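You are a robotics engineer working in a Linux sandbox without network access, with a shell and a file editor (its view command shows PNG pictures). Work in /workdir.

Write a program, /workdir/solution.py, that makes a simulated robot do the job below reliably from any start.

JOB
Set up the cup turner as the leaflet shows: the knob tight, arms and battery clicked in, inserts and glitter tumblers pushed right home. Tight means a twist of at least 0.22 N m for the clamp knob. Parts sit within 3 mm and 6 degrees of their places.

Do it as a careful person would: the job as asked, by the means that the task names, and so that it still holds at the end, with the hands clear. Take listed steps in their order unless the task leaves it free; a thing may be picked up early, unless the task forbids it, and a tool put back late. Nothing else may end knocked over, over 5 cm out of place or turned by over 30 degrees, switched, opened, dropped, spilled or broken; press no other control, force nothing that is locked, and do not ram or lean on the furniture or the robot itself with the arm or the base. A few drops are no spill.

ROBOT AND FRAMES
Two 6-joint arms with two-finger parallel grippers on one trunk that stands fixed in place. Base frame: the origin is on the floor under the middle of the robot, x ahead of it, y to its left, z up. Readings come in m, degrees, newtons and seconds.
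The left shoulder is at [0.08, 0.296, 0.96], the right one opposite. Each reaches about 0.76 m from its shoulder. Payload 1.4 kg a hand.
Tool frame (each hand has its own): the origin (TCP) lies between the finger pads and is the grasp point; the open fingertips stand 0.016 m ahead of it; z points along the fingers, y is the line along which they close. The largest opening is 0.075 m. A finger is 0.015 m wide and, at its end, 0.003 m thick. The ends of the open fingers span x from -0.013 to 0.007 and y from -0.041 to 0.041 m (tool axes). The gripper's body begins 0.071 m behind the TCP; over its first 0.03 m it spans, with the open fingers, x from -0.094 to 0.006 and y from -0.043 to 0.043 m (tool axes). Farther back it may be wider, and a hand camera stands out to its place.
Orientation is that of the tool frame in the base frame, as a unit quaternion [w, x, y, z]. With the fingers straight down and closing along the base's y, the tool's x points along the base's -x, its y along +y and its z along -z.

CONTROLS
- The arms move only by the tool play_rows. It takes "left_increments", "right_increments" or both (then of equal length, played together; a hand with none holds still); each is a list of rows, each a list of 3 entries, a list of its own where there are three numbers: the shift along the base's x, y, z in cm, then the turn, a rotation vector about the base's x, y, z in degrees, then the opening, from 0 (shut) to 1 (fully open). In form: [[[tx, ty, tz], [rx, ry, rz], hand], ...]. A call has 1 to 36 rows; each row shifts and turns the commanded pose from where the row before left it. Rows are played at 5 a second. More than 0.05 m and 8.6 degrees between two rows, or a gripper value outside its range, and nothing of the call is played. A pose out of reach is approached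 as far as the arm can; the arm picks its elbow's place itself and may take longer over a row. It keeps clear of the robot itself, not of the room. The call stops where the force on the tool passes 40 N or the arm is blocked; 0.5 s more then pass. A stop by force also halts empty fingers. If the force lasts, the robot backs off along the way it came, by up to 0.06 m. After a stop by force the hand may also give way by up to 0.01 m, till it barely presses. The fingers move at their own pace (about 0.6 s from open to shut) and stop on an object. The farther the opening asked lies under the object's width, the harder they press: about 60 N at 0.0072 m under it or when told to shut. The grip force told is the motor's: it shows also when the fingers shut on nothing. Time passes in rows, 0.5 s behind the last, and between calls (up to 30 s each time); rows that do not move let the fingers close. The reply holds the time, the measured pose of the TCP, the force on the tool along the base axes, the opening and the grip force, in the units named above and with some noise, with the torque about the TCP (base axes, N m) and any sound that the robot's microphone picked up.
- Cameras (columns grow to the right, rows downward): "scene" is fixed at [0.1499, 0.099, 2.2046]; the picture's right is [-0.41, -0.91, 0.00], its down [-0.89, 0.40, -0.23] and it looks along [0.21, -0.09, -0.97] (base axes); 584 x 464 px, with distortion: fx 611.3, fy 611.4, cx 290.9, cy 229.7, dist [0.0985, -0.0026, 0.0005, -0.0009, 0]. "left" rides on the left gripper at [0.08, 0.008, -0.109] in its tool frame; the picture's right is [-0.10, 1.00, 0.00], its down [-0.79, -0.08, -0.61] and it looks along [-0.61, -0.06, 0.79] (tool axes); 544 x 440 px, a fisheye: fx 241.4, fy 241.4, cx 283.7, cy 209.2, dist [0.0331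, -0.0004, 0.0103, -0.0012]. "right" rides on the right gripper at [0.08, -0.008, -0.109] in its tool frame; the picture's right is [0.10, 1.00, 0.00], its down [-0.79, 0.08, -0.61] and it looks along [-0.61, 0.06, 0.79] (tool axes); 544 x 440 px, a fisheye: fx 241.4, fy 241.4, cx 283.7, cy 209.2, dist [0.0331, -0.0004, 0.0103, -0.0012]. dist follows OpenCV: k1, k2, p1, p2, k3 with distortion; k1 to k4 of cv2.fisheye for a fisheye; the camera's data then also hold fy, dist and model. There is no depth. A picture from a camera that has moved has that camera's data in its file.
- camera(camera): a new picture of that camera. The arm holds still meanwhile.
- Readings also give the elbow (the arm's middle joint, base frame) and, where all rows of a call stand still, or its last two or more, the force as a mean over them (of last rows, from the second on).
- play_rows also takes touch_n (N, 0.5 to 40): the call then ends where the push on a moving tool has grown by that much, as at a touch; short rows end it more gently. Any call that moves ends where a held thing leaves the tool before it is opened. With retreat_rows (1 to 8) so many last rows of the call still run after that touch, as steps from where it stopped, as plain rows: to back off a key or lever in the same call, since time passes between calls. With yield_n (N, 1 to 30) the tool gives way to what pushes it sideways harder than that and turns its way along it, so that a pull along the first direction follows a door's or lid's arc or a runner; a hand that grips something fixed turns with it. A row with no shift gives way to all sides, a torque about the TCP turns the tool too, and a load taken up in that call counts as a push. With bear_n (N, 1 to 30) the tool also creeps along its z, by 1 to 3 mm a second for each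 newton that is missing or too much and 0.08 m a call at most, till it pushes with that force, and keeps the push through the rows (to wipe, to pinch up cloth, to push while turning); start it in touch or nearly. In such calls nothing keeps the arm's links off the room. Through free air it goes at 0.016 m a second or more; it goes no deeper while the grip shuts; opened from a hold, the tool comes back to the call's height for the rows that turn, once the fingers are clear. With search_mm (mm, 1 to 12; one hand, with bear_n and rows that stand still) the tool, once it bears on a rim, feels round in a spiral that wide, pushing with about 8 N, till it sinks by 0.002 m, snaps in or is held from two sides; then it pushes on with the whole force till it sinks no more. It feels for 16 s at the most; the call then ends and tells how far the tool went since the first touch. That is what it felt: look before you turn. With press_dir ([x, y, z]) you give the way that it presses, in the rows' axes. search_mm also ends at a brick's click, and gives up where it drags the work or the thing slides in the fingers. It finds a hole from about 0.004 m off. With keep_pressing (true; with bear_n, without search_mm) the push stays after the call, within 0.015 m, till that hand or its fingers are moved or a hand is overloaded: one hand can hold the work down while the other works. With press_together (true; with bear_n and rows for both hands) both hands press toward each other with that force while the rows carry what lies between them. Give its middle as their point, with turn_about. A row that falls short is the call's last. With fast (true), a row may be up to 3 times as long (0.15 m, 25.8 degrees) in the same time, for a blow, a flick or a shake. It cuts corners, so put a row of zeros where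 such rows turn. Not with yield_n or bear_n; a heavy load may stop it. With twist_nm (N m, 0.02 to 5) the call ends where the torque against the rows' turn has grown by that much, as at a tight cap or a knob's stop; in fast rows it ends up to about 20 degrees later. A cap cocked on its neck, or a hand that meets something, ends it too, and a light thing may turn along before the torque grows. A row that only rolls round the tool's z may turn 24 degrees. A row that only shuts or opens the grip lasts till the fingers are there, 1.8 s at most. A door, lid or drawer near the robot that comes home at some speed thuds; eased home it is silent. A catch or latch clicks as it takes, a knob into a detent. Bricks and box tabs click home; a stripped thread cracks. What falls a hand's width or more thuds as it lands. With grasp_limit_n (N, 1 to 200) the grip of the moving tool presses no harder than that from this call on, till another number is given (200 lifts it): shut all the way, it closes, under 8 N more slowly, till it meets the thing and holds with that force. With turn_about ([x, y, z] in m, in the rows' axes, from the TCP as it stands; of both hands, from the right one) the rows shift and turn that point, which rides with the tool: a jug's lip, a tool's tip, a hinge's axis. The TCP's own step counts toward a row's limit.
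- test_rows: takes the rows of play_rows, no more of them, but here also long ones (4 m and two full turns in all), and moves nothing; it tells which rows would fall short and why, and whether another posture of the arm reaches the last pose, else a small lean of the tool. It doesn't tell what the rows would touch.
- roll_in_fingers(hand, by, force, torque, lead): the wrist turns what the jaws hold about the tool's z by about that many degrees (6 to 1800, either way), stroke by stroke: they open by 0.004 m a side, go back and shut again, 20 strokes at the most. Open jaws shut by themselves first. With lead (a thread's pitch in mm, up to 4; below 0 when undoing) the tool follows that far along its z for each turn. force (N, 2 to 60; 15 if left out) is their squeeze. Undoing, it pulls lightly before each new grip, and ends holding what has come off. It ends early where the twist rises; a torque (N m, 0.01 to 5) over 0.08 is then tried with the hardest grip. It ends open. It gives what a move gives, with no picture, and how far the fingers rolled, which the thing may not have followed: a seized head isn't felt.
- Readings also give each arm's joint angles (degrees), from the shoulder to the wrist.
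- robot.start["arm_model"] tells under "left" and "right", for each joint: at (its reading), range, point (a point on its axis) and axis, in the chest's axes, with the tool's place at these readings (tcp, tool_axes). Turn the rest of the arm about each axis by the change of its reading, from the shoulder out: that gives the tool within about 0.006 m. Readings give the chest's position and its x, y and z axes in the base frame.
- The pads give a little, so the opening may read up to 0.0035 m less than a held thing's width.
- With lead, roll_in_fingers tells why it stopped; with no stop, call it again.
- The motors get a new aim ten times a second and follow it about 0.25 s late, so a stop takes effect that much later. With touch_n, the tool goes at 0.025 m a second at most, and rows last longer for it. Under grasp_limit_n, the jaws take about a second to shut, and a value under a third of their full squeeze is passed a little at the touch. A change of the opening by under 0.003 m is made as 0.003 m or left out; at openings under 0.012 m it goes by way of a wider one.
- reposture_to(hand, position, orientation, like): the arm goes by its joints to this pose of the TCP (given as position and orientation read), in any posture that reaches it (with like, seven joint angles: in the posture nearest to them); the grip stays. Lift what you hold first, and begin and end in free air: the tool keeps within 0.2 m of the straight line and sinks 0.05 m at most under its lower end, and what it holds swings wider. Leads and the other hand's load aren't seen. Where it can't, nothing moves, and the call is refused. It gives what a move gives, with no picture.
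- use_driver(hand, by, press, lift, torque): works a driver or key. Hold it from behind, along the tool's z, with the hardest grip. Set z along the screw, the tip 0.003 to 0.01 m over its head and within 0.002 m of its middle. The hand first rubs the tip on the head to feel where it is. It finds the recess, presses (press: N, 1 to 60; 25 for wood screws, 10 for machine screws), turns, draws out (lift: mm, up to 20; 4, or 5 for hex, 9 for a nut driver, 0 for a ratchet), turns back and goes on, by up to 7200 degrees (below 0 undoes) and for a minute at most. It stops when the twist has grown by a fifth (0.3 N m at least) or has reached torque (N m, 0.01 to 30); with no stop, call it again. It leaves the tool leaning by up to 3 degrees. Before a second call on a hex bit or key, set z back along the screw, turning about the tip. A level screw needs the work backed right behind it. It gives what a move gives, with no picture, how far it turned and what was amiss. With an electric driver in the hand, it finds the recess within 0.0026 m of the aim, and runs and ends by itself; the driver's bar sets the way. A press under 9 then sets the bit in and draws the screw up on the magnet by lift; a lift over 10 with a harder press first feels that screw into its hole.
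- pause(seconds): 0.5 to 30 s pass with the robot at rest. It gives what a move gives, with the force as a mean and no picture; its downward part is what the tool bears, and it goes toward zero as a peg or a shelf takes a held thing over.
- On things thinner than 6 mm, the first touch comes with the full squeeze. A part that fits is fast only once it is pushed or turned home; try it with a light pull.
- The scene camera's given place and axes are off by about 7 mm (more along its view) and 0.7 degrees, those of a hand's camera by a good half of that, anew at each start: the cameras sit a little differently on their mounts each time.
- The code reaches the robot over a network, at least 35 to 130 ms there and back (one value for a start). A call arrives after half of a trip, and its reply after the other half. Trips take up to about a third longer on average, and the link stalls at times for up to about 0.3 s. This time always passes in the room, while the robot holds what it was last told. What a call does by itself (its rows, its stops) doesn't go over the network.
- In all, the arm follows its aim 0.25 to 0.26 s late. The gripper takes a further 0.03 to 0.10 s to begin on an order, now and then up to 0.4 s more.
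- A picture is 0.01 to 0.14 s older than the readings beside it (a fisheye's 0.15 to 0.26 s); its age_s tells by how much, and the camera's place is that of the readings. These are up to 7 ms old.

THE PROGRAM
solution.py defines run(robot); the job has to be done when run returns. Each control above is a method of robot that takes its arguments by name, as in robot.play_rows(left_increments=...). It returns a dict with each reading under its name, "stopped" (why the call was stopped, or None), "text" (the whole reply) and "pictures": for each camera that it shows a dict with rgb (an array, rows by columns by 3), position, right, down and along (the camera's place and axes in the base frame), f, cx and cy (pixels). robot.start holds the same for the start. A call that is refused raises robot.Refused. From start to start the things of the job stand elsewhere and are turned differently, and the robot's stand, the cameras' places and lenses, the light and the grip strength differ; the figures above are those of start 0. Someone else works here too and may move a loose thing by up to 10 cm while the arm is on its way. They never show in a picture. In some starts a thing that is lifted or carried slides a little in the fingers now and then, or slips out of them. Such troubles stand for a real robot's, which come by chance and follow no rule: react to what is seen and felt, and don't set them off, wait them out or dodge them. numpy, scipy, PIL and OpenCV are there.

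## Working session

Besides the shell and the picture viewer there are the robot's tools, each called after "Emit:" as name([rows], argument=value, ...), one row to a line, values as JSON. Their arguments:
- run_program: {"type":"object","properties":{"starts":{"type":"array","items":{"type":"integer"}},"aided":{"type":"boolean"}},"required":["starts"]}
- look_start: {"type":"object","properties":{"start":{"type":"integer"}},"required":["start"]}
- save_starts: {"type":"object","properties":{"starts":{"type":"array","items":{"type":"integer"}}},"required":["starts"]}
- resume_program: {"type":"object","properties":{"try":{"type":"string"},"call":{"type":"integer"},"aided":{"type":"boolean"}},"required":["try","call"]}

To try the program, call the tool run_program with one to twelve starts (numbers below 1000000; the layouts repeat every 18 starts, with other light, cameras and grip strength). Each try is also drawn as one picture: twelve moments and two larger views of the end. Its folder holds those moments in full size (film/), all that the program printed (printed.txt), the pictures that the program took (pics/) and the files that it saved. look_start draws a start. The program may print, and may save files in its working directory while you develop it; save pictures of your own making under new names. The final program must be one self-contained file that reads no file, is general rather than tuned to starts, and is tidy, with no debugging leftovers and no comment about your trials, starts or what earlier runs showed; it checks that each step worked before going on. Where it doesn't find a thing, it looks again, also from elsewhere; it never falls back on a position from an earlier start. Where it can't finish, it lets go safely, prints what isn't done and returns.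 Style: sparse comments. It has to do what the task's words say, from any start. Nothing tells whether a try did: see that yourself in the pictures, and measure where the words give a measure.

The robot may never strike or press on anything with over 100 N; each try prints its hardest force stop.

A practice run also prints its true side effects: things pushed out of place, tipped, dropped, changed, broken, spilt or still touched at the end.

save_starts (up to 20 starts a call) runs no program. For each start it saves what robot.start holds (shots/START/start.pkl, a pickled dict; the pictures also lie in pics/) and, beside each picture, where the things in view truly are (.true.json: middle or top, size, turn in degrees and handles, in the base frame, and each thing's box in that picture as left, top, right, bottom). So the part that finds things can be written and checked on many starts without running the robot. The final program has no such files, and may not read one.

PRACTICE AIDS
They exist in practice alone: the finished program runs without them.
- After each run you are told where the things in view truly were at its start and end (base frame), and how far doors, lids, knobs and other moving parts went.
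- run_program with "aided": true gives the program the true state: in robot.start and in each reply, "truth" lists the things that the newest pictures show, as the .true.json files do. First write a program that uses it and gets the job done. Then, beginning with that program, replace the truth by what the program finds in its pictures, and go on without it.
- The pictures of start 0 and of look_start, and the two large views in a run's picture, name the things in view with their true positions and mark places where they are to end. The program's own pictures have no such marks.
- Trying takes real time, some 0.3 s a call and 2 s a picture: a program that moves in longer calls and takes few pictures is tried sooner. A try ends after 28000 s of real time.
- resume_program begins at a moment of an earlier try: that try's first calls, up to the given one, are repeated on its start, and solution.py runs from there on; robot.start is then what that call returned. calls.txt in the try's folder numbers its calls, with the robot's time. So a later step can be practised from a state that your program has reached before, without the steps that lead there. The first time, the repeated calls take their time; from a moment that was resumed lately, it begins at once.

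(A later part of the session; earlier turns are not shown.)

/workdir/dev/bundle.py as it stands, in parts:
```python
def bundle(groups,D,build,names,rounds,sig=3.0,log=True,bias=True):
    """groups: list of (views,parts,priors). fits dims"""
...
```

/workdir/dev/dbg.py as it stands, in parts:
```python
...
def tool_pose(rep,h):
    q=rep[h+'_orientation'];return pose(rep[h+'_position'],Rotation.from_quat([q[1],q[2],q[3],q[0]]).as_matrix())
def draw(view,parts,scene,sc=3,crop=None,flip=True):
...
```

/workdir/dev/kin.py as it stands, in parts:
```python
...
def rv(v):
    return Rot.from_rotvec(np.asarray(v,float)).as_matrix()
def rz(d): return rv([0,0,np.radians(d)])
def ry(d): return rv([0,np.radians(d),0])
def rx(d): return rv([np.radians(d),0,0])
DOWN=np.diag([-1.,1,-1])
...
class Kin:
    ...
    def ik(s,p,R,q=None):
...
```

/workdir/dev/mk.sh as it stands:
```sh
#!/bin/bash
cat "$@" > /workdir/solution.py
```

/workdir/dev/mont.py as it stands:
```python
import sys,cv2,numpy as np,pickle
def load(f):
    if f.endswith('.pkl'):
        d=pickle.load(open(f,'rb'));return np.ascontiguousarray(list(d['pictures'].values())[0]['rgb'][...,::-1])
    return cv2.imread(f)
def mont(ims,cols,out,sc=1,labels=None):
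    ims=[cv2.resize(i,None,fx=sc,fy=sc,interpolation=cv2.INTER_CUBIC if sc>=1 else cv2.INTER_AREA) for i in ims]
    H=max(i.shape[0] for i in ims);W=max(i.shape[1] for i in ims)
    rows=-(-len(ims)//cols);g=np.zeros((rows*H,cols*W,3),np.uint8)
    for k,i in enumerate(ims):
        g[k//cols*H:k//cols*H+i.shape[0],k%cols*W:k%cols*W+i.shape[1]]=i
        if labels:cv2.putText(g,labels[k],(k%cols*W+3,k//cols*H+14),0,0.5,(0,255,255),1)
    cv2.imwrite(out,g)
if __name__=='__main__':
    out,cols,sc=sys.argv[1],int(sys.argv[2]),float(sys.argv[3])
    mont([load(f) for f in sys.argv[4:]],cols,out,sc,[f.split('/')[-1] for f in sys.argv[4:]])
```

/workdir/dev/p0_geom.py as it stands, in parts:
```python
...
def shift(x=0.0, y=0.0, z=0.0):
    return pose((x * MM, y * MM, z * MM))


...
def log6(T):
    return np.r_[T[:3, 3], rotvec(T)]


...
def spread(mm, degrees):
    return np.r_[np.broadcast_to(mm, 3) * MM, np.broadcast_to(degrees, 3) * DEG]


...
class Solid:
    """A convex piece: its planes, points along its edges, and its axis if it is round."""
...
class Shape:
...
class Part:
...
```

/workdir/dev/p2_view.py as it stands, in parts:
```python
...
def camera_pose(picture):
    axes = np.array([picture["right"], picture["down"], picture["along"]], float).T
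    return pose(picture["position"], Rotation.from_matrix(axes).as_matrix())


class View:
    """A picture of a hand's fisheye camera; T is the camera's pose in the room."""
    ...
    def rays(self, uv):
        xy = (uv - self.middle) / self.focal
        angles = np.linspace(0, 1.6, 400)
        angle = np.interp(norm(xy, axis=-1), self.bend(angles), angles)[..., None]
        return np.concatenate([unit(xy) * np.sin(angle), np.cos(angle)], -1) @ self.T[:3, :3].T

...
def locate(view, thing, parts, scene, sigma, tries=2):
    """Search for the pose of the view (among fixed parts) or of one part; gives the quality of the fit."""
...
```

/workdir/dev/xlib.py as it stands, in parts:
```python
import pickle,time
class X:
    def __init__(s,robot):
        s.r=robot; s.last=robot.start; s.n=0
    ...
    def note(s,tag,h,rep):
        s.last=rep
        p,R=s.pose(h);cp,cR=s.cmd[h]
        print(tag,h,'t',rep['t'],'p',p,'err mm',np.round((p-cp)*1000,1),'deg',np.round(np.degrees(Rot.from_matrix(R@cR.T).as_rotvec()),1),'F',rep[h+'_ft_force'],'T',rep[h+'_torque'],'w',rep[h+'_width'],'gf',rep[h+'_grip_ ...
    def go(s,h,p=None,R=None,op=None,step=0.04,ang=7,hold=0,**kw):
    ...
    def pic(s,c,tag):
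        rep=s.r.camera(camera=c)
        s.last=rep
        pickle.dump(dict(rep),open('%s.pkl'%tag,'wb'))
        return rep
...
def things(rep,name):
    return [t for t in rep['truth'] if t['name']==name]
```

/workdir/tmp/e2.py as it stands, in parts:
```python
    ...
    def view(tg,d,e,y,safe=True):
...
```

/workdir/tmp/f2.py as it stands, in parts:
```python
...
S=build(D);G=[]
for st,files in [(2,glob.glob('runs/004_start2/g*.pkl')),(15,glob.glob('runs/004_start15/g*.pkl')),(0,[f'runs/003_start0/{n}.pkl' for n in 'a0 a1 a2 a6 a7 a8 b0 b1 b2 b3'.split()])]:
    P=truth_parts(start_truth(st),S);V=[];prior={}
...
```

View /workdir/tmp/a.png

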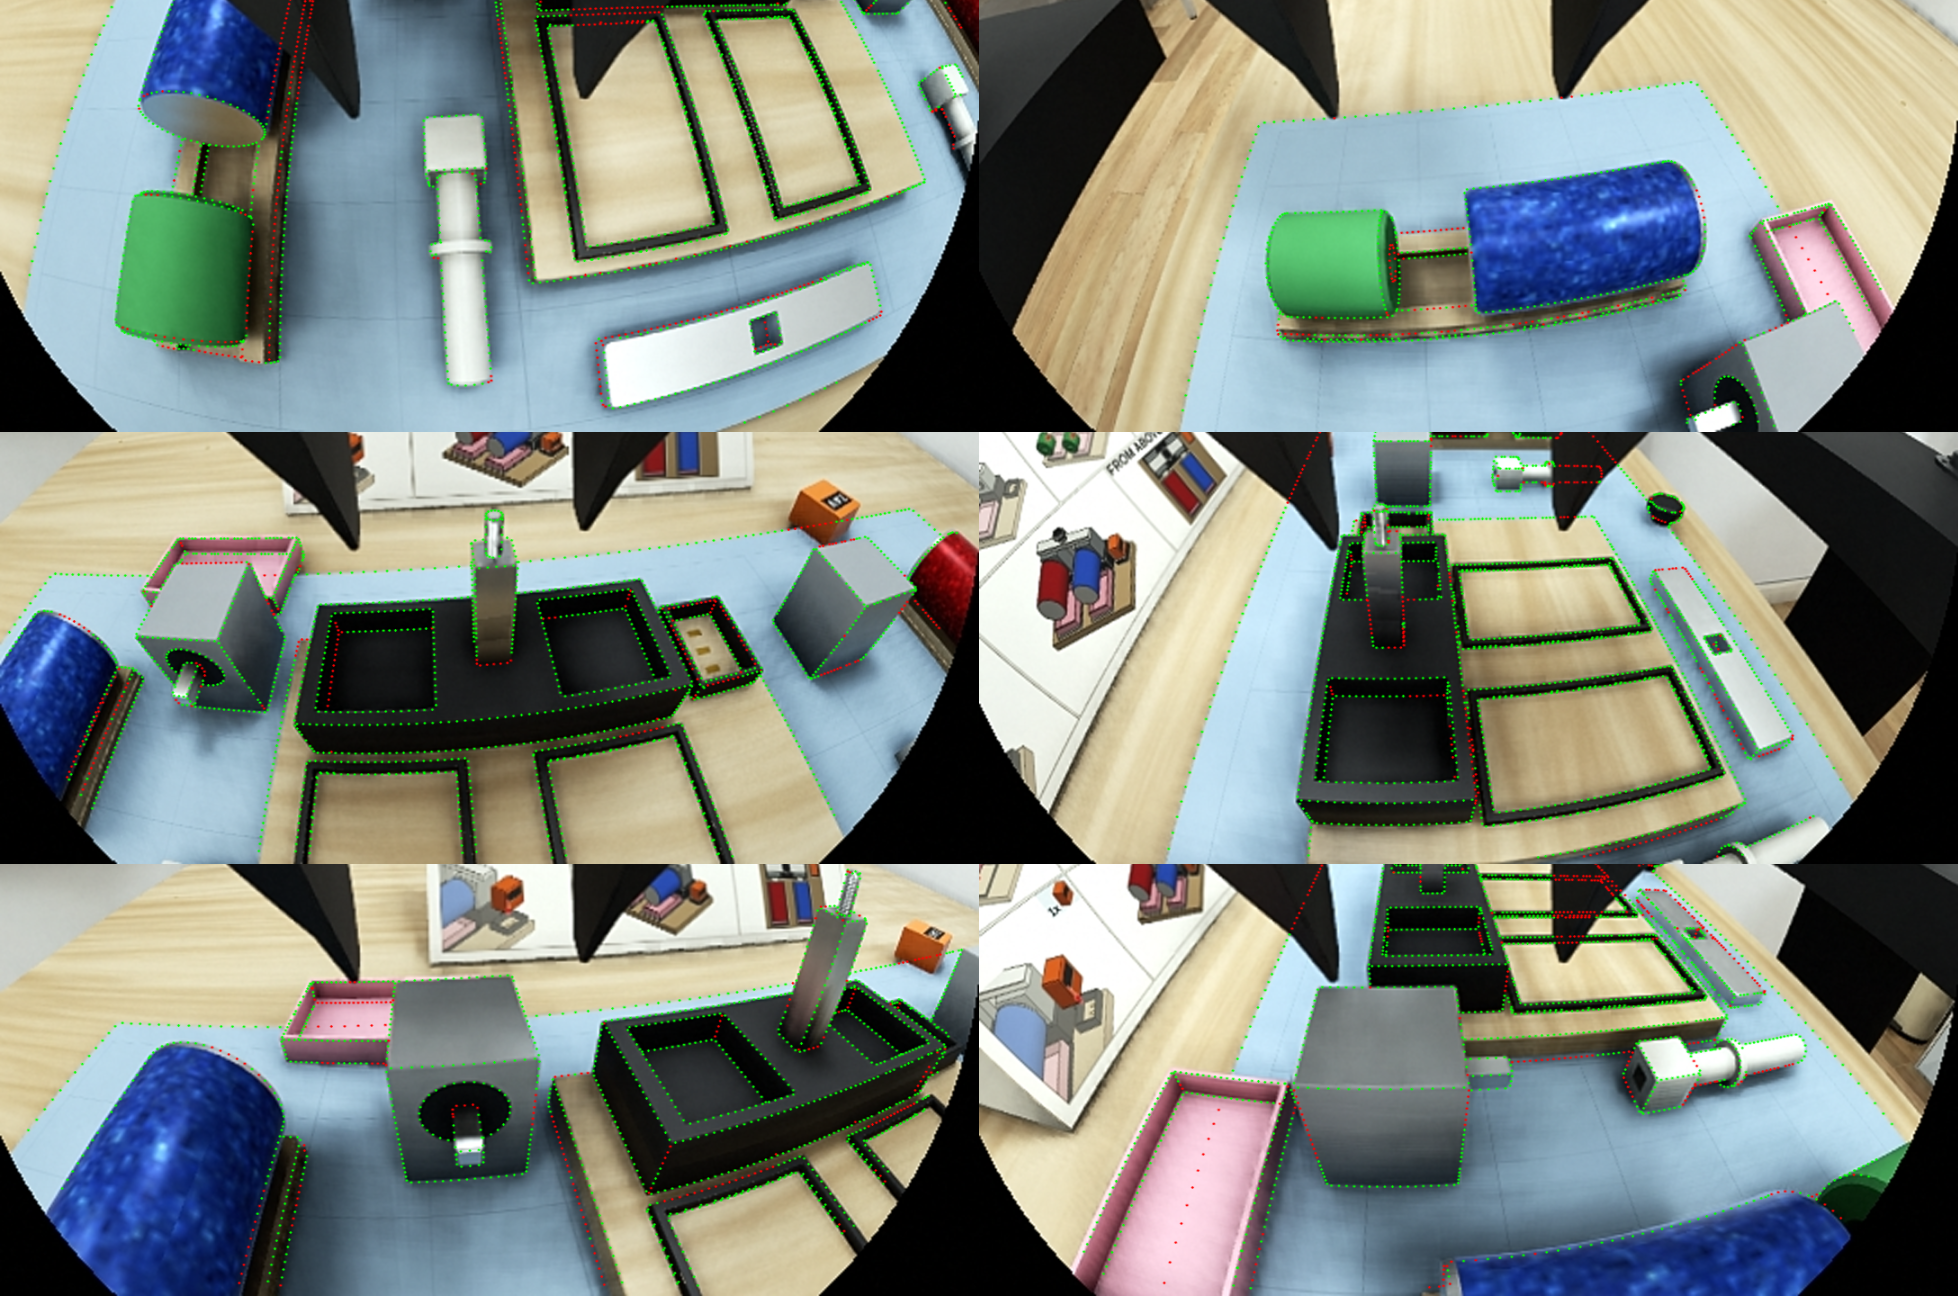

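```bash
cd /workdir; cat > tmp/z.py <<'E'
import sys;sys.path.insert(0,'dev')
from mont import *
def z(f,x,y,w,h,sc,gam=1,flip=True):
    im=load(f)[y:y+h,x:x+w].astype(np.float32)/255
    im=(np.clip(cv2.resize(im,None,fx=sc,fy=sc,interpolation=cv2.INTER_CUBIC),0,1)**gam*255).astype(np.uint8)
    return np.ascontiguousarray(im[::-1,::-1]) if flip else im
r='runs/004_start2/'
mont([z(r+'g2.pkl',105,80,90,80,5,.7),z(r+'g8.pkl',90,90,150,80,3),z(r+'g16.pkl',240,110,75,65,6,.5),z(r+'g17.pkl',260,115,75,65,6,.5),z(r+'g9.pkl',100,150,110,100,4),z('runs/003_start0/b4.pkl',220,40,110,100,4),z('runs/003_start0/b1.pkl',250,115,75,65,6,.5),z(r+'g8.pkl',400,20,140,130,3.2)],4,'tmp/a.png')
def grid(im,x0,y0,sc):
    for x in range(-(-x0//20)*20,x0+int(im.shape[1]/sc),20):
        cv2.line(im,(int((x-x0+.5)*sc),0),(int((x-x0+.5)*sc),im.shape[0]),(255,160,0),1);cv2.putText(im,str(x),(int((x-x0+.5)*sc)+2,12),0,.4,(0,0,255),1)
    for y in range(-(-y0//20)*20,y0+int(im.shape[0]/sc),20):
        cv2.line(im,(0,int((y-y0+.5)*sc)),(im.shape[1],int((y-y0+.5)*sc)),(255,160,0),1);cv2.putText(im,str(y),(2,int((y-y0+.5)*sc)-2),0,.4,(0,0,255),1)
    return im
mont([grid(z(r+'g3.pkl',130,160,320,200,4,.55,False),130,160,4),grid(z('runs/003_start0/a9.pkl',130,160,320,200,4,.55,False),130,160,4)],1,'tmp/b.png')
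E
python3 tmp/z.py
```

```text
(no output)
```

View /workdir/tmp/a.png

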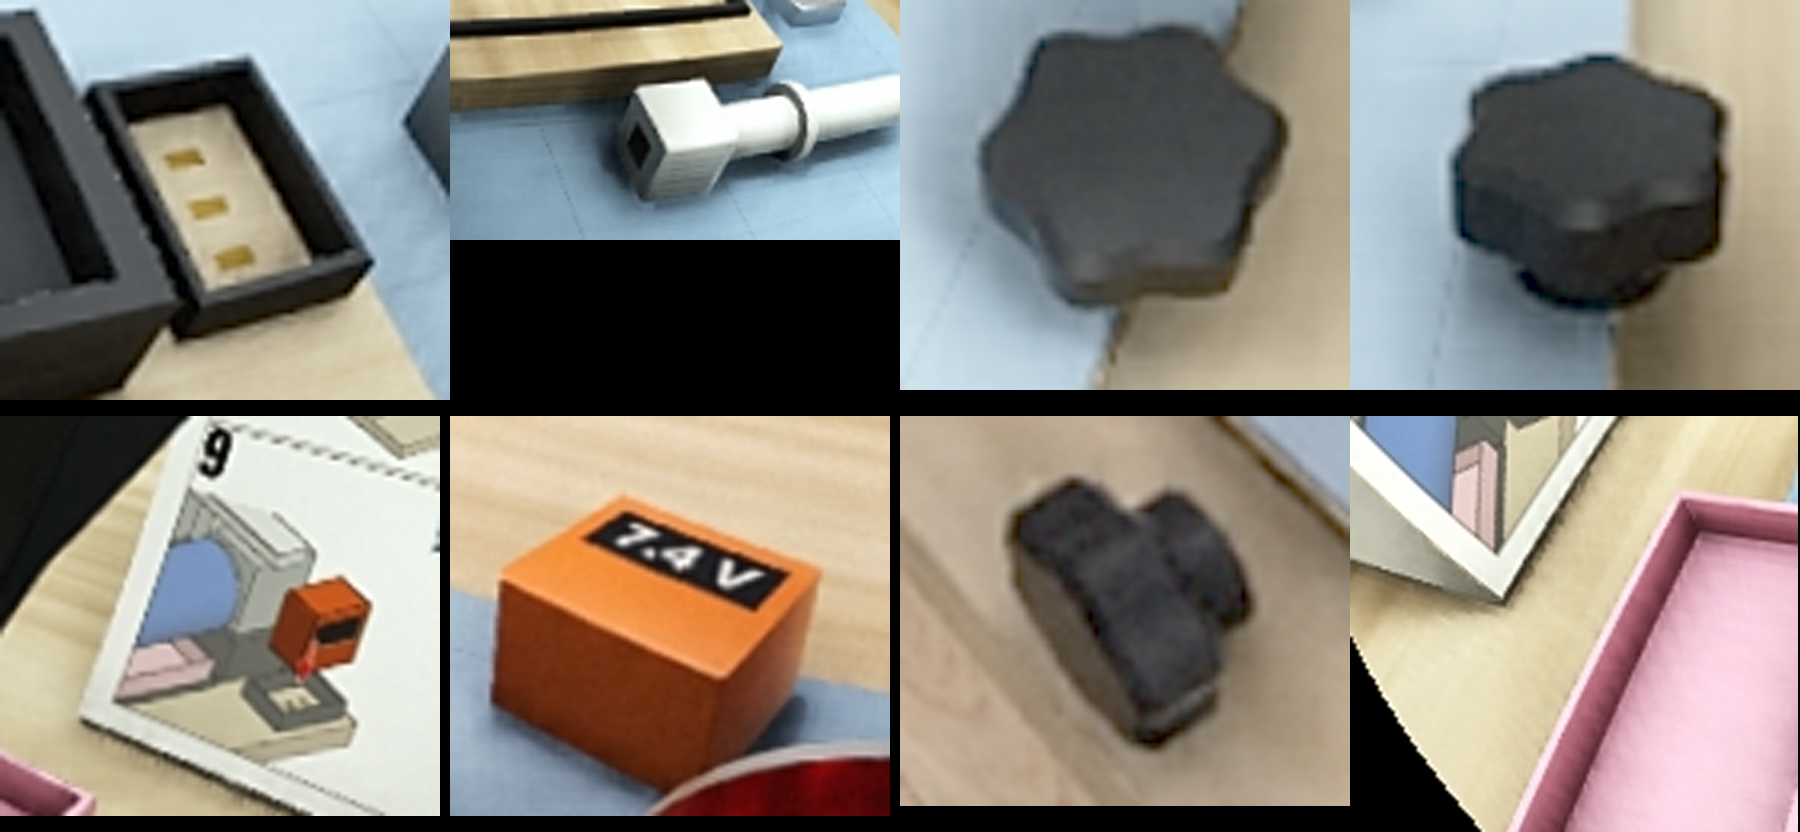

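View /workdir/tmp/b.png

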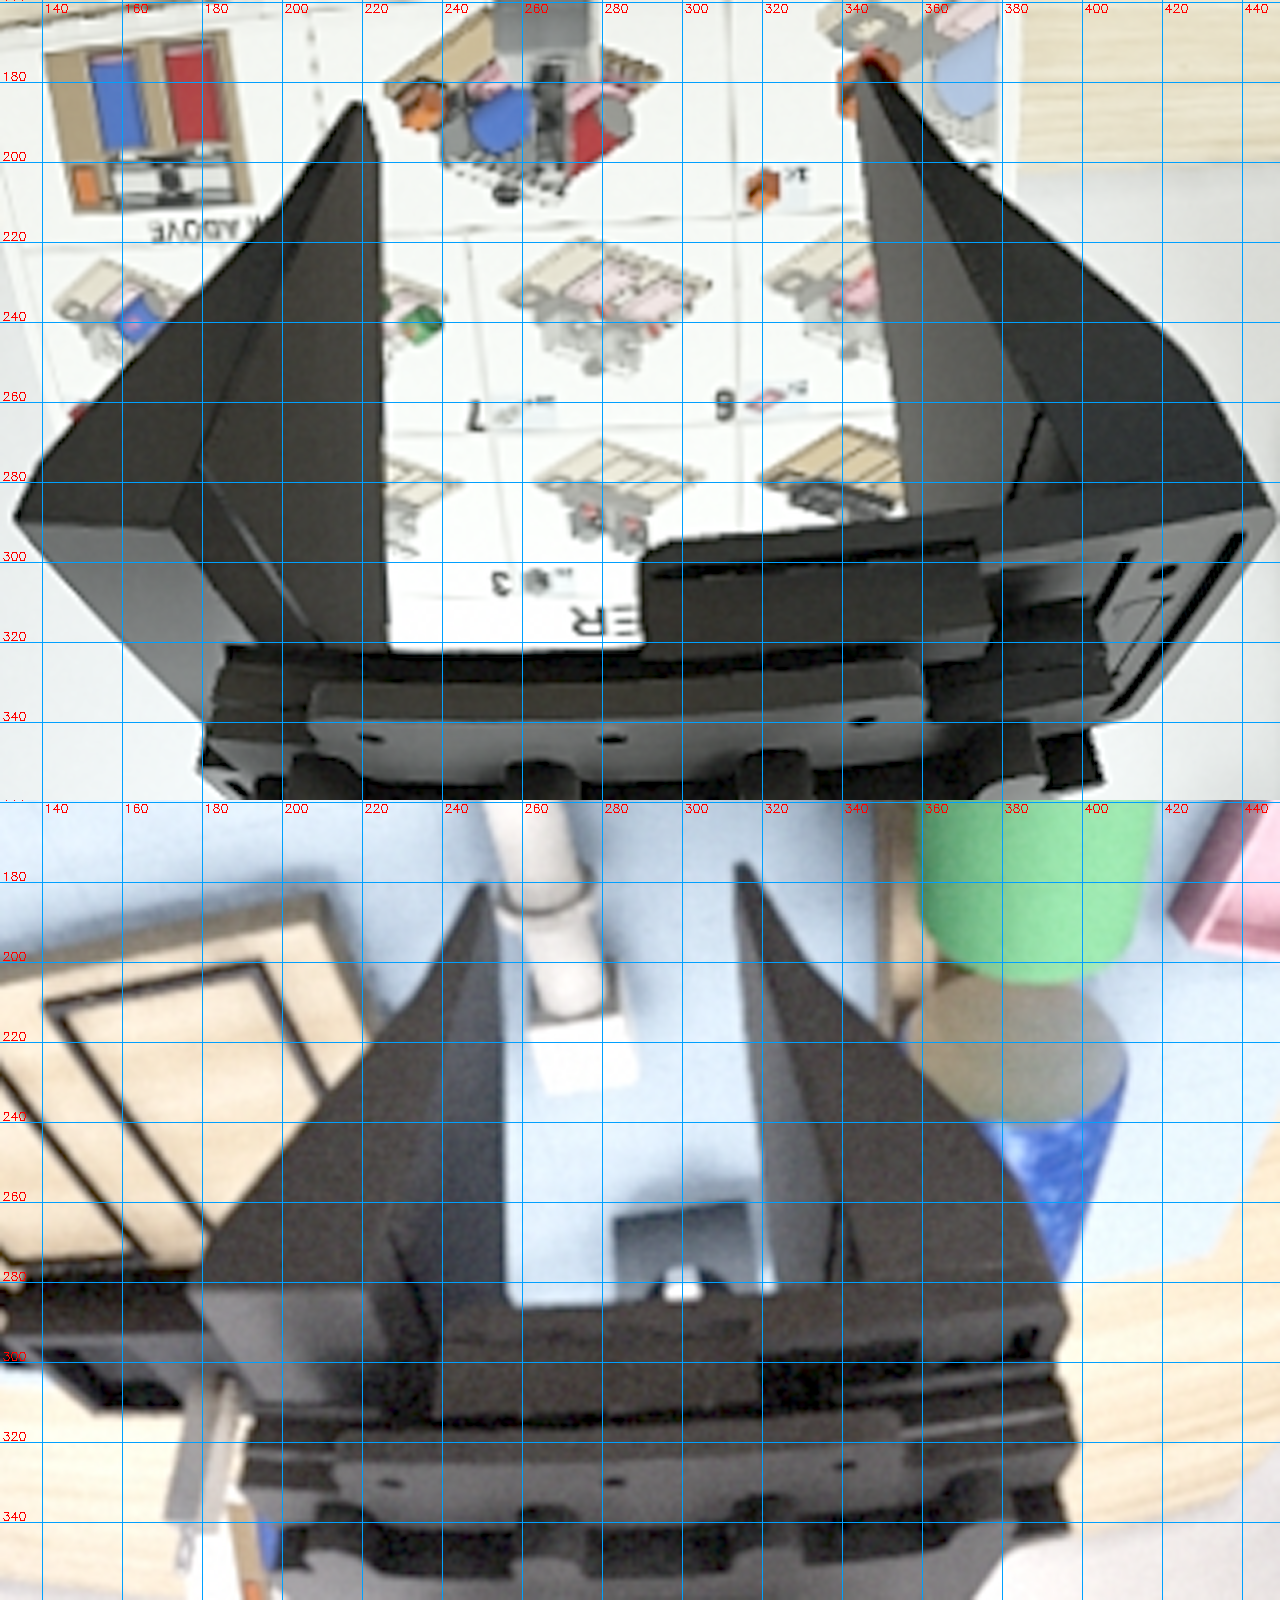

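```bash
cd /workdir; python3 - <<'E'
s=open('dev/xlib.py').read()
s=s.replace("print(tag,h,'t'","LOG(tag,h,'t'").replace("import pickle,time","import pickle,time\n_f=open('log.txt','w')\ndef LOG(*a): print(*a,file=_f,flush=True)")
open('dev/xlib.py','w').write(s)
E
cat > tmp/e3.py <<'E'
def run(robot):
    x=X(robot)
    b=np.array(things(robot.start,'turner base')[0]['centre']);b[2]=0.748
    x.go('left',[0.33,0.3,0.97]);x.go('right',[0.33,-0.3,0.97])
    # gripper from the side
    x.go('right',[0.33,-0.12,0.93],DOWN,hold=1)
    x.go('left',[0.36,0.06,0.97],rz(-90)@ry(-55)@DOWN,hold=2);x.pic('left','h0')
    for k,a in enumerate([-45,-80,50,100]):
        x.go('right',[0.33,-0.14,0.93],rz(a)@DOWN,hold=1);x.pic('left','h%d'%(k+1))
    x.go('right',[0.33,-0.35,0.95],DOWN)
    rng=np.random.default_rng(1)
    for h,sg in(('left',1),('right',-1)):
        K=Kin(robot.start,h);n=0
        x.go(h,[0.38,sg*0.15,0.93],ry(-10)@DOWN,hold=1)
        for o in (1,0.6,0.25,0.1):
            x.go(h,op=o,hold=3);x.pic(h,h+'_o%d'%(o*100))
        x.op[h]=1
        while n<16:
            p=np.array([rng.uniform(0.3,0.55),rng.uniform(-0.05,0.33)*sg,rng.uniform(0.90,0.97)])
            R=rz(rng.uniform(-70,70)-sg*20)@ry(-rng.uniform(-10,30))@rx(rng.uniform(-15,15))@DOWN
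            q,e=K.ik(p,R)
            if e>1e-4 or (np.abs(q-K.rng.T).min()<0.15) or q[0]>0.85:continue
            x.go(h,p,R,hold=2);x.pic(h,h+'_r%02d'%n);n+=1
        p=np.array([0.42,sg*0.12,0.91]);R=ry(-15)@DOWN
        x.go(h,p,R,hold=2);x.pic(h,h+'_b00');n=1
        for d,w in [((.02,0,0),(0,0,0)),((0,.02,0),(0,0,0)),((0,0,.02),(0,0,0)),((0,0,0),(8,0,0)),((0,0,0),(0,0,8))]:
            for s in (1,-1):
                x.go(h,p+s*np.array(d),rv(np.radians(w)*s)@R,hold=1)
                x.go(h,p,R,hold=2);x.pic(h,h+'_b%02d'%n);n+=1
        for k in range(6):
            p=p+[0.0005,0.0005,0]
            x.go(h,p,R,hold=1)
        x.go(h,[0.3,sg*0.4,0.96],DOWN)
E
dev/mk.sh dev/kin.py dev/xlib.py tmp/e3.py
```

```text
(no output)
```

Emit:
run_program(starts=[2,12,8,17], aided=true)

```text
start 2: the program ran to its end; ended at 201 s after 174 calls; force stops 0; side effects: none; picture: runs/005_start2/film.png
truly, at the start (base frame, m): turner base middle [0.427, 0.028, 0.807], turned -88.0 degrees; turner motor middle [0.497, 0.188, 0.779], turned -88.0 degrees; drip pan middle [0.579, 0.225, 0.756], turned 179.0 degrees; cup insert middle [0.327, 0.276, 0.778], turned -88.0 degrees; glitter tumbler middle [0.454, -0.277, 0.783], turned -88.0 degrees; turner motor middle [0.491, -0.167, 0.779], turned 2.0 degrees; drip pan middle [0.326, -0.43, 0.754], turned -126.0 degrees; cup insert middle [0.343, -0.28, 0.778], turned -88.0 degrees; glitter tumbler middle [0.438, 0.279, 0.783], turned -88.0 degrees; clamp bar middle [0.29, 0.042, 0.753], turned -88.0 degrees; turner arm middle [0.344, 0.17, 0.76], turned -88.0 degrees; turner arm middle [0.353, -0.173, 0.76], turned -88.0 degrees; clamp knob middle [0.258, -0.109, 0.758], turned 179.0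 degrees; battery pack middle [0.596, -0.244, 0.763], turned 10.0 degrees; cup rest middle [0.393, 0.278, 0.753], turned -88.0 degrees; work board middle [0.421, 0.0, 0.744], turned -88.0 degrees
truly, at the end (base frame, m): turner base middle [0.427, 0.028, 0.807], turned -88.0 degrees; turner motor middle [0.497, 0.188, 0.779], turned -88.0 degrees; drip pan middle [0.579, 0.225, 0.756], turned 179.0 degrees; cup insert middle [0.327, 0.276, 0.778], turned -88.0 degrees; glitter tumbler middle [0.454, -0.277, 0.783], turned -88.0 degrees; turner motor middle [0.491, -0.167, 0.779], turned 2.0 degrees; drip pan middle [0.326, -0.43, 0.754], turned -126.0 degrees; cup insert middle [0.343, -0.28, 0.778], turned -88.0 degrees; glitter tumbler middle [0.438, 0.279, 0.783], turned -88.0 degrees; clamp bar middle [0.29, 0.042, 0.753], turned -88.0 degrees; turner arm middle [0.344, 0.17, 0.76], turned -88.0 degrees; turner arm middle [0.353, -0.173, 0.76], turned -88.0 degrees; clamp knob middle [0.258, -0.109, 0.758], turned 179.0 degrees; battery pack middle [0.596, -0.244, 0.763], turned 10.0 degrees; cup rest middle [0.393, 0.278, 0.753], turned -88.0 degrees; cup rest middle [0.409, -0.278, 0.753], turned -88.0 degrees

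start 12: the program ran to its end; ended at 204 s after 174 calls; force stops 0; side effects: none; picture: runs/005_start12/film.png
truly, at the start (base frame, m): turner base middle [0.483, 0.063, 0.807], turned -93.0 degrees; turner motor middle [0.559, 0.244, 0.779], turned -93.0 degrees; drip pan middle [0.535, 0.477, 0.756], turned 173.0 degrees; cup insert middle [0.397, 0.346, 0.778], turned -93.0 degrees; glitter tumbler middle [0.478, -0.215, 0.783], turned -93.0 degrees; turner motor middle [0.524, -0.108, 0.779], turned -3.0 degrees; drip pan middle [0.455, -0.316, 0.756], turned 175.0 degrees; cup insert middle [0.367, -0.209, 0.778], turned -93.0 degrees; glitter tumbler middle [0.508, 0.34, 0.783], turned -93.0 degrees; clamp bar middle [0.34, 0.116, 0.753], turned -93.0 degrees; turner arm middle [0.405, 0.24, 0.76], turned -93.0 degrees; turner arm middle [0.386, -0.104, 0.76], turned -93.0 degrees; clamp knob middle [0.301, 0.01, 0.758], turned -16.0 degrees; battery pack middle [0.587, -0.297, 0.763], turned 12.0 degrees; work board middle [0.468, 0.064, 0.744], turned -93.0 degrees; cup rest middle [0.433, -0.213, 0.753], turned -93.0 degrees
truly, at the end (base frame, m): turner base middle [0.483, 0.063, 0.807], turned -93.0 degrees; turner motor middle [0.559, 0.244, 0.779], turned -93.0 degrees; drip pan middle [0.535, 0.477, 0.756], turned 173.0 degrees; cup insert middle [0.397, 0.346, 0.778], turned -93.0 degrees; glitter tumbler middle [0.478, -0.215, 0.783], turned -93.0 degrees; turner motor middle [0.524, -0.108, 0.779], turned -3.0 degrees; drip pan middle [0.455, -0.316, 0.756], turned 175.0 degrees; cup insert middle [0.367, -0.209, 0.778], turned -93.0 degrees; glitter tumbler middle [0.508, 0.34, 0.783], turned -93.0 degrees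; clamp bar middle [0.34, 0.116, 0.753], turned -93.0 degrees; turner arm middle [0.405, 0.24, 0.76], turned -93.0 degrees; turner arm middle [0.386, -0.104, 0.76], turned -93.0 degrees; clamp knob middle [0.301, 0.01, 0.758], turned -16.0 degrees; battery pack middle [0.587, -0.297, 0.763], turned 12.0 degrees; cup rest middle [0.463, 0.343, 0.753], turned -93.0 degrees; cup rest middle [0.433, -0.213, 0.753], turned -93.0 degrees

start 8: the program ran to its end; ended at 201 s after 174 calls; force stops 0; side effects: none; picture: runs/005_start8/film.png
truly, at the start (base frame, m): turner base middle [0.426, 0.065, 0.807], turned -91.0 degrees; turner motor middle [0.494, 0.249, 0.779], turned -91.0 degrees; drip pan middle [0.344, 0.483, 0.756], turned 9.0 degrees; cup insert middle [0.329, 0.344, 0.778], turned -91.0 degrees; glitter tumbler middle [0.432, -0.214, 0.783], turned -91.0 degrees; turner motor middle [0.474, -0.105, 0.779], turned -1.0 degrees; drip pan middle [0.254, -0.297, 0.756], turned -84.0 degrees; cup insert middle [0.321, -0.212, 0.778], turned -91.0 degrees; glitter tumbler middle [0.44, 0.342, 0.783], turned -91.0 degrees; clamp bar middle [0.281, 0.111, 0.753], turned -91.0 degrees; turner arm middle [0.341, 0.238, 0.76], turned -91.0 degrees; turner arm middle [0.336, -0.106, 0.76], turned -91.0 degrees; clamp knob middle [0.22, -0.065, 0.754], turned -126.0 degrees; battery pack middle [0.551, -0.125, 0.763], turned 16.0 degrees; work board middle [0.411, 0.065, 0.744], turned -91.0 degrees; cup rest middle [0.387, -0.213, 0.753], turned -91.0 degrees
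truly, at the end (base frame, m): turner base middle [0.426, 0.065, 0.807], turned -91.0 degrees; turner motor middle [0.494, 0.249, 0.779], turned -91.0 degrees; drip pan middle [0.344, 0.483, 0.756], turned 9.0 degrees; cup insert middle [0.329, 0.344, 0.778], turned -91.0 degrees; glitter tumbler middle [0.432, -0.214, 0.783], turned -91.0 degrees; turner motor middle [0.474, -0.105, 0.779], turned -1.0 degrees; drip pan middle [0.254, -0.297, 0.756], turned -84.0 degrees; cup insert middle [0.321, -0.212, 0.778], turned -91.0 degrees; glitter tumbler middle [0.44, 0.342, 0.783], turned -91.0 degrees; clamp bar middle [0.281, 0.111, 0.753], turned -91.0 degrees; turner arm middle [0.341, 0.238, 0.76], turned -91.0 degrees; turner arm middle [0.336, -0.106, 0.76], turned -91.0 degrees; clamp knob middle [0.22, -0.065, 0.754], turned -126.0 degrees; battery pack middle [0.551, -0.125, 0.763], turned 16.0 degrees; cup rest middle [0.395, 0.343, 0.753], turned -91.0 degrees; cup rest middle [0.387, -0.213, 0.753], turned -91.0 degrees

start 17: the program ran to its end; ended at 200 s after 174 calls; force stops 0; side effects: none; picture: runs/005_start17/film.png
truly, at the start (base frame, m): turner base middle [0.524, -0.027, 0.807], turned -89.0 degrees; turner motor middle [0.585, 0.159, 0.779], turned -89.0 degrees; drip pan middle [0.427, 0.378, 0.756], turned 56.0 degrees; cup insert middle [0.416, 0.248, 0.778], turned -89.0 degrees; glitter tumbler middle [0.54, -0.305, 0.783], turned -89.0 degrees; turner motor middle [0.578, -0.195, 0.779], turned 1.0 degrees; drip pan middle [0.401, -0.42, 0.756], turned 161.0 degrees; cup insert middle [0.429, -0.307, 0.778], turned -89.0 degrees; glitter tumbler middle [0.527, 0.251, 0.783], turned -89.0 degrees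; clamp bar middle [0.376, 0.04, 0.753], turned 89.0 degrees; turner arm middle [0.432, 0.143, 0.76], turned -89.0 degrees; turner arm middle [0.44, -0.201, 0.76], turned -89.0 degrees; clamp knob middle [0.327, -0.031, 0.75], turned 69.0 degrees; battery pack middle [0.641, -0.213, 0.763], turned 23.0 degrees; cup rest middle [0.482, 0.25, 0.753], turned -89.0 degrees; work board middle [0.509, -0.028, 0.744], turned -89.0 degrees
truly, at the end (base frame, m): turner base middle [0.524, -0.027, 0.807], turned -89.0 degrees; turner motor middle [0.585, 0.159, 0.779], turned -89.0 degrees; drip pan middle [0.427, 0.378, 0.756], turned 56.0 degrees; cup insert middle [0.416, 0.248, 0.778], turned -89.0 degrees; glitter tumbler middle [0.54, -0.305, 0.783], turned -89.0 degrees; turner motor middle [0.578, -0.195, 0.779], turned 1.0 degrees; drip pan middle [0.401, -0.42, 0.756], turned 161.0 degrees; cup insert middle [0.429, -0.307, 0.778], turned -89.0 degrees; glitter tumbler middle [0.527, 0.251, 0.783], turned -89.0 degrees; clamp bar middle [0.376, 0.04, 0.753], turned 89.0 degrees; turner arm middle [0.432, 0.143, 0.76], turned -89.0 degrees; turner arm middle [0.44, -0.201, 0.76], turned -89.0 degrees; clamp knob middle [0.327, -0.031, 0.75], turned 69.0 degrees; battery pack middle [0.641, -0.213, 0.763], turned 23.0 degrees; cup rest middle [0.495, -0.306, 0.753], turned -89.0 degrees; cup rest middle [0.482, 0.25, 0.753], turned -89.0 degrees
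```

```bash
cd /workdir; cut -c1-110 runs/005_start2/log.txt | tail -8;  python3 -c "
import sys;sys.path.insert(0,'dev')
from mont import *
mont([((load(f'runs/005_start2/h{i}.pkl')[40:300,120:440][::-1,::-1]/255.)**.6*255).astype(np.uint8) for i in range(5)],3,'tmp/a.png',1.9)
"
```

```text
go right t 192.8 p [ 0.4195 -0.1197  0.908 ] err mm [-0.5  0.3 -2. ] deg [-0.2  0.1 -0.1] F [1.9, 0.3, -0.9] T
go right t 193.8 p [ 0.4195 -0.1197  0.908 ] err mm [-1.  -0.2 -2. ] deg [-0.2  0.1 -0. ] F [2.0, 0.7, -1.0] T
go right t 194.8 p [ 0.4197 -0.1193  0.9081] err mm [-1.3 -0.3 -1.9] deg [-0.2  0.1 -0. ] F [-2.0, -1.6, 0.1] 
go right t 195.8 p [ 0.4197 -0.1193  0.9081] err mm [-1.8 -0.8 -1.9] deg [-0.2  0.1 -0. ] F [-2.0, -2.0, -0.2]
go right t 196.8 p [ 0.4217 -0.1183  0.9093] err mm [-0.3 -0.3 -0.7] deg [-0.1 -0.2 -0. ] F [-2.4, -1.8, -0.5]
go right t 197.8 p [ 0.4218 -0.1183  0.9093] err mm [-0.7 -0.8 -0.7] deg [-0.1 -0.2 -0. ] F [-2.2, -2.0, -0.6]
go right t 198.8 p [ 0.4218 -0.1183  0.9093] err mm [-1.2 -1.3 -0.7] deg [-0.1 -0.2 -0. ] F [-3.5, -1.9, -1.1]
go right t 200.9 p [ 0.2989 -0.4017  0.9574] err mm [-1.1 -1.7 -2.6] deg [-0.2 -0.5 -0.2] F [1.7, -0.1, 0.6] T
```

View /workdir/tmp/a.png

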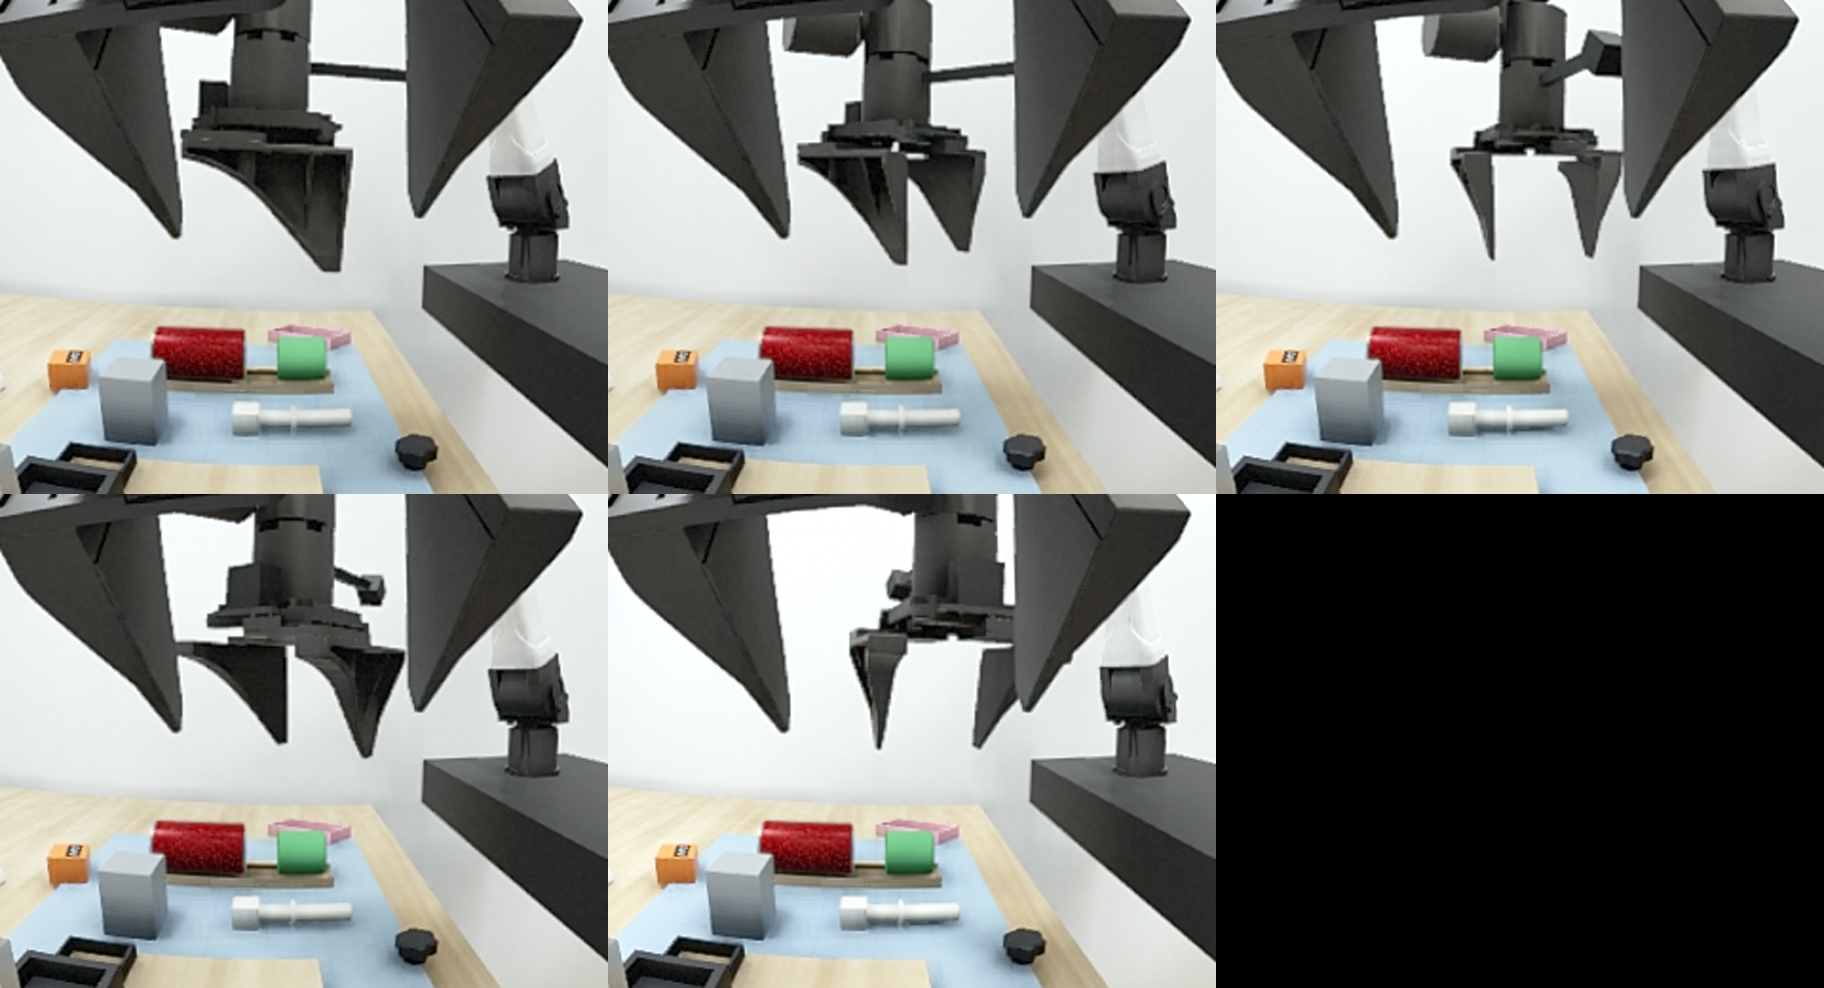

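```bash
cd /workdir; cat > tmp/f3.py <<'E'
for f in ['p0_geom','p2_view','dims','dbg','bundle']:exec(open(f'/workdir/dev/{f}.py').read())
rep=pickle.load(open('runs/004_start2/g3.pkl','rb'));pic=rep['pictures']['left']
v=View(pic,inv(tool_pose(rep,'left'))@camera_pose(pic));e=v.T[:3,3]
def bp(uv,ax,val):
    r=v.rays(np.array(uv,float));return ((e+r*((val*MM-e[ax])/r[:,ax])[:,None])*1e3).round(1).tolist()
print(bp([(221,186),(224,200),(225,250),(226,300),(218.5,186),(200,222),(179,275)],1,-37.5))
print(bp([(344,177),(345,200),(350,240),(356,285),(346,175),(370,225),(389,262)],1,37.5))
print(bp([(217,186),(200,208),(139,276),(133,289),(171,289)],0,5))
print(bp([(348,174),(367,198),(425,247),(448,287)],0,5))
E
python3 tmp/f3.py
```

```text
Traceback (most recent call last):
  File "/workdir/tmp/f3.py", line 3, in <module>
    v=View(pic,inv(tool_pose(rep,'left'))@camera_pose(pic));e=v.T[:3,3]
                   ~~~~~~~~~^^^^^^^^^^^^
  File "<string>", line 26, in tool_pose
KeyError: 'left_orientation'
```

```bash
cd /workdir; cat >> dev/dbg.py <<'E'
def mount_of(i,h):
    s=pickle.load(open(f'/workdir/shots/{i}/start.pkl','rb'))
    return inv(tool_pose(s,h))@camera_pose(s['pictures'][h])
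E
sed -i "s/inv(tool_pose(rep,'left'))@camera_pose(pic)/mount_of(2,'left')/" tmp/f3.py; python3 tmp/f3.py; python3 -c "
import pickle;r=pickle.load(open('runs/004_start2/g3.pkl','rb'));print(r.keys(),r['text'])"
```

```text
[[6.2, -37.5, 14.6], [-3.3, -37.5, 12.8], [-23.8, -37.5, -11.3], [-41.1, -37.5, -36.4], [8.9, -37.5, 10.4], [12.6, -37.5, -27.0], [13.6, -37.5, -58.9]]
[[7.1, 37.5, 11.7], [-5.5, 37.5, 5.8], [-19.8, 37.5, -13.9], [-31.4, 37.5, -37.3], [11.2, 37.5, 7.0], [14.8, 37.5, -39.8], [18.6, 37.5, -62.5]]
[[5.0, -41.1, 17.1], [5.0, -46.3, -5.1], [5.0, -64.6, -53.4], [5.0, -64.6, -60.7], [5.0, -44.9, -59.7]]
[[5.0, 41.6, 18.4], [5.0, 46.3, -8.0], [5.0, 63.0, -46.6], [5.0, 64.1, -68.2]]
dict_keys(['stopped', 'text', 'taken', 'truth', 'pictures']) taken
```

```bash
cd /workdir; cat > tmp/f4.py <<'E'
for f in ['p0_geom','p2_view','dims','dbg','bundle']:exec(open(f'/workdir/dev/{f}.py').read())
F=dict(f0=3,f1=4,f2=5,b0=-6,b1=-20,b2=-50,t0=3,t1=8.5,t2=25,z1=-6,z2=-46,p0=0,p1=0,p2=0)
def buildf(F):
    g=type('G',(),F);S={}
    L=[(16,g.f0,g.b0,g.t0,g.p0),(g.z1,g.f1,g.b1,g.t1,g.p1),(g.z2,g.f2,g.b2,g.t2,g.p2)]
    for s in(1,-1):
        C=[np.array([(f,s*p,z),(f,s*t,z),(b,s*(p+0.5*t),z),(b,s*p,z)]) for z,f,b,t,p in L];so=[]
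        for k in range(2):
            a,b=C[k],C[k+1];ed=[(a[1],b[1]),(a[3],b[3]),(a[0],b[0])]
            if k==0:ed+=[(a[0],a[1]),(a[0],a[3])]
            so.append(Solid(np.vstack([a,b]),'hand',ed,step=1.5))
        S['f%d'%s]=Shape(so)
    S['table']=Shape([Solid(list(itertools.product((-95,7),(-80,80),(-100,-50))),'hand'),Solid(list(itertools.product((-2000,2000),(-2000,2000),(200,300))),'white'),Solid(list(itertools.product((-300,-200),(-2000,2000),(-2000,2000))),'white')])
    return S
S=buildf(F)
# one camera per (start,hand); several openings -> share T through a proxy
class Shared(View):
    T=property(lambda s:s.root._T,lambda s,v:setattr(s.root,'_T',v))
    def __hash__(s):return id(s.root)
    def __eq__(s,o):return getattr(o,'root',None) is s.root
def mk(pic,T,root=None):
    v=Shared.__new__(Shared);v.root=root or v;View.__init__(v,pic,T);return v
data=[]
for st in range(18):
    s=pickle.load(open(f'shots/{st}/start.pkl','rb'))
    for h in('left','right'):
        M=mount_of(st,h);root=mk(s['pictures'][h],M);L=[(root,s[h+'_width'])]
        if st in(2,12,8,17):
            ws=[float(l.split(' w ')[1].split()[0]) for l in open(f'runs/005_start{st}/log.txt') if l.startswith('go '+h)]
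            k=[i for i,w in enumerate(ws) if 0.04<w<0.05][0]
            for o,w in zip((100,60,25,10),ws[k-1:k+3]):
                L.append((mk(pickle.load(open(f'runs/005_start{st}/{h}_o{o}.pkl','rb'))['pictures'][h],M,root),w))
        data.append((st,h,M,L))
print([w for _,w in data[4][3]])
_E=Edges
class Edges(_E):
    def __init__(s,view,parts,scene,reach,spacing=2.5):
        parts=[Part('f%d'%k,CUR['f%d'%k],shift(y=k*view.w*500)) for k in(1,-1)]
        _E.__init__(s,view,parts,parts+[Part('table',CUR['table'],np.eye(4))],reach,spacing)
        s.weight[s.sides[:,0]==s.sides[:,1]]=0
CUR=S
def bf(F):
    global CUR
    S=buildf(F)
    if F is FF:CUR=S
    return S
FF=F;G=[]
for st,h,M,L in data:
    for v,w in L:v.w=w
    v=L[0][0];locate(v,v,[],[],spread(3,0.3))
    G.append(([v for v,w in L],[],{v:(M,spread(2.3,0.25))}))
bundle(G,F,bf,list(F),[4,4,3,3,2,2,1.5,1.5,1,1,1,1],bias=False)
bf(F)
A=np.array([log6(inv(M)@L[0][0].T) for st,h,M,L in data]);A[:,:3]*=1e3;A[:,3:]/=DEG
print(A.mean(0).round(2),A.std(0).round(2));print(A[4:6].round(2))
mont([draw(v,[],[],3,(130,160,450,290)) for v,w in data[4][3][1:]+data[25][3][1:3]],2,'tmp/a.png')
E
time python3 tmp/f4.py
```

```text
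[0.0749, 0.0749, 0.045, 0.0191, 0.0079]
4 q 0.581 maxstep 8.11 bias 0.0
4 q 0.743 maxstep 2.22 bias 0.0
3 q 0.763 maxstep 0.88 bias 0.0
3 q 0.764 maxstep 0.51 bias 0.0
2 q 0.767 maxstep 0.36 bias 0.0
2 q 0.768 maxstep 0.32 bias 0.0
1.5 q 0.769 maxstep 0.24 bias 0.0
1.5 q 0.769 maxstep 0.27 bias 0.0
1 q 0.769 maxstep 0.24 bias 0.0
1 q 0.769 maxstep 0.28 bias 0.0
1 q 0.768 maxstep 0.24 bias 0.0
1 q 0.768 maxstep 0.31 bias 0.0
f0=6.3(0.4) f1=6.4(0.4) f2=6.6(0.4) b0=-5.7(0.4) b1=-28.6(0.5) b2=-52.3(1.9) t0=2.8(0.1) t1=7.5(0.1) t2=21.3(1.0) z1=-10.8(0.3) z2=-44.1(2.4) p0=0.0(0.0) p1=0.7(0.0) p2=2.4(0.2)
[ 0.08 -0.36  0.53  0.    0.08  0.07] [2.54 2.79 3.77 0.12 0.1  0.19]
[[-0.83  0.75  2.51  0.33  0.17  0.1 ]
 [-4.6   0.4  -4.38  0.14  0.34  0.24]]<string>:32: RuntimeWarning: invalid value encountered in divide

real	0m11.747s
user	0m12.977s
sys	0m0.807s
```

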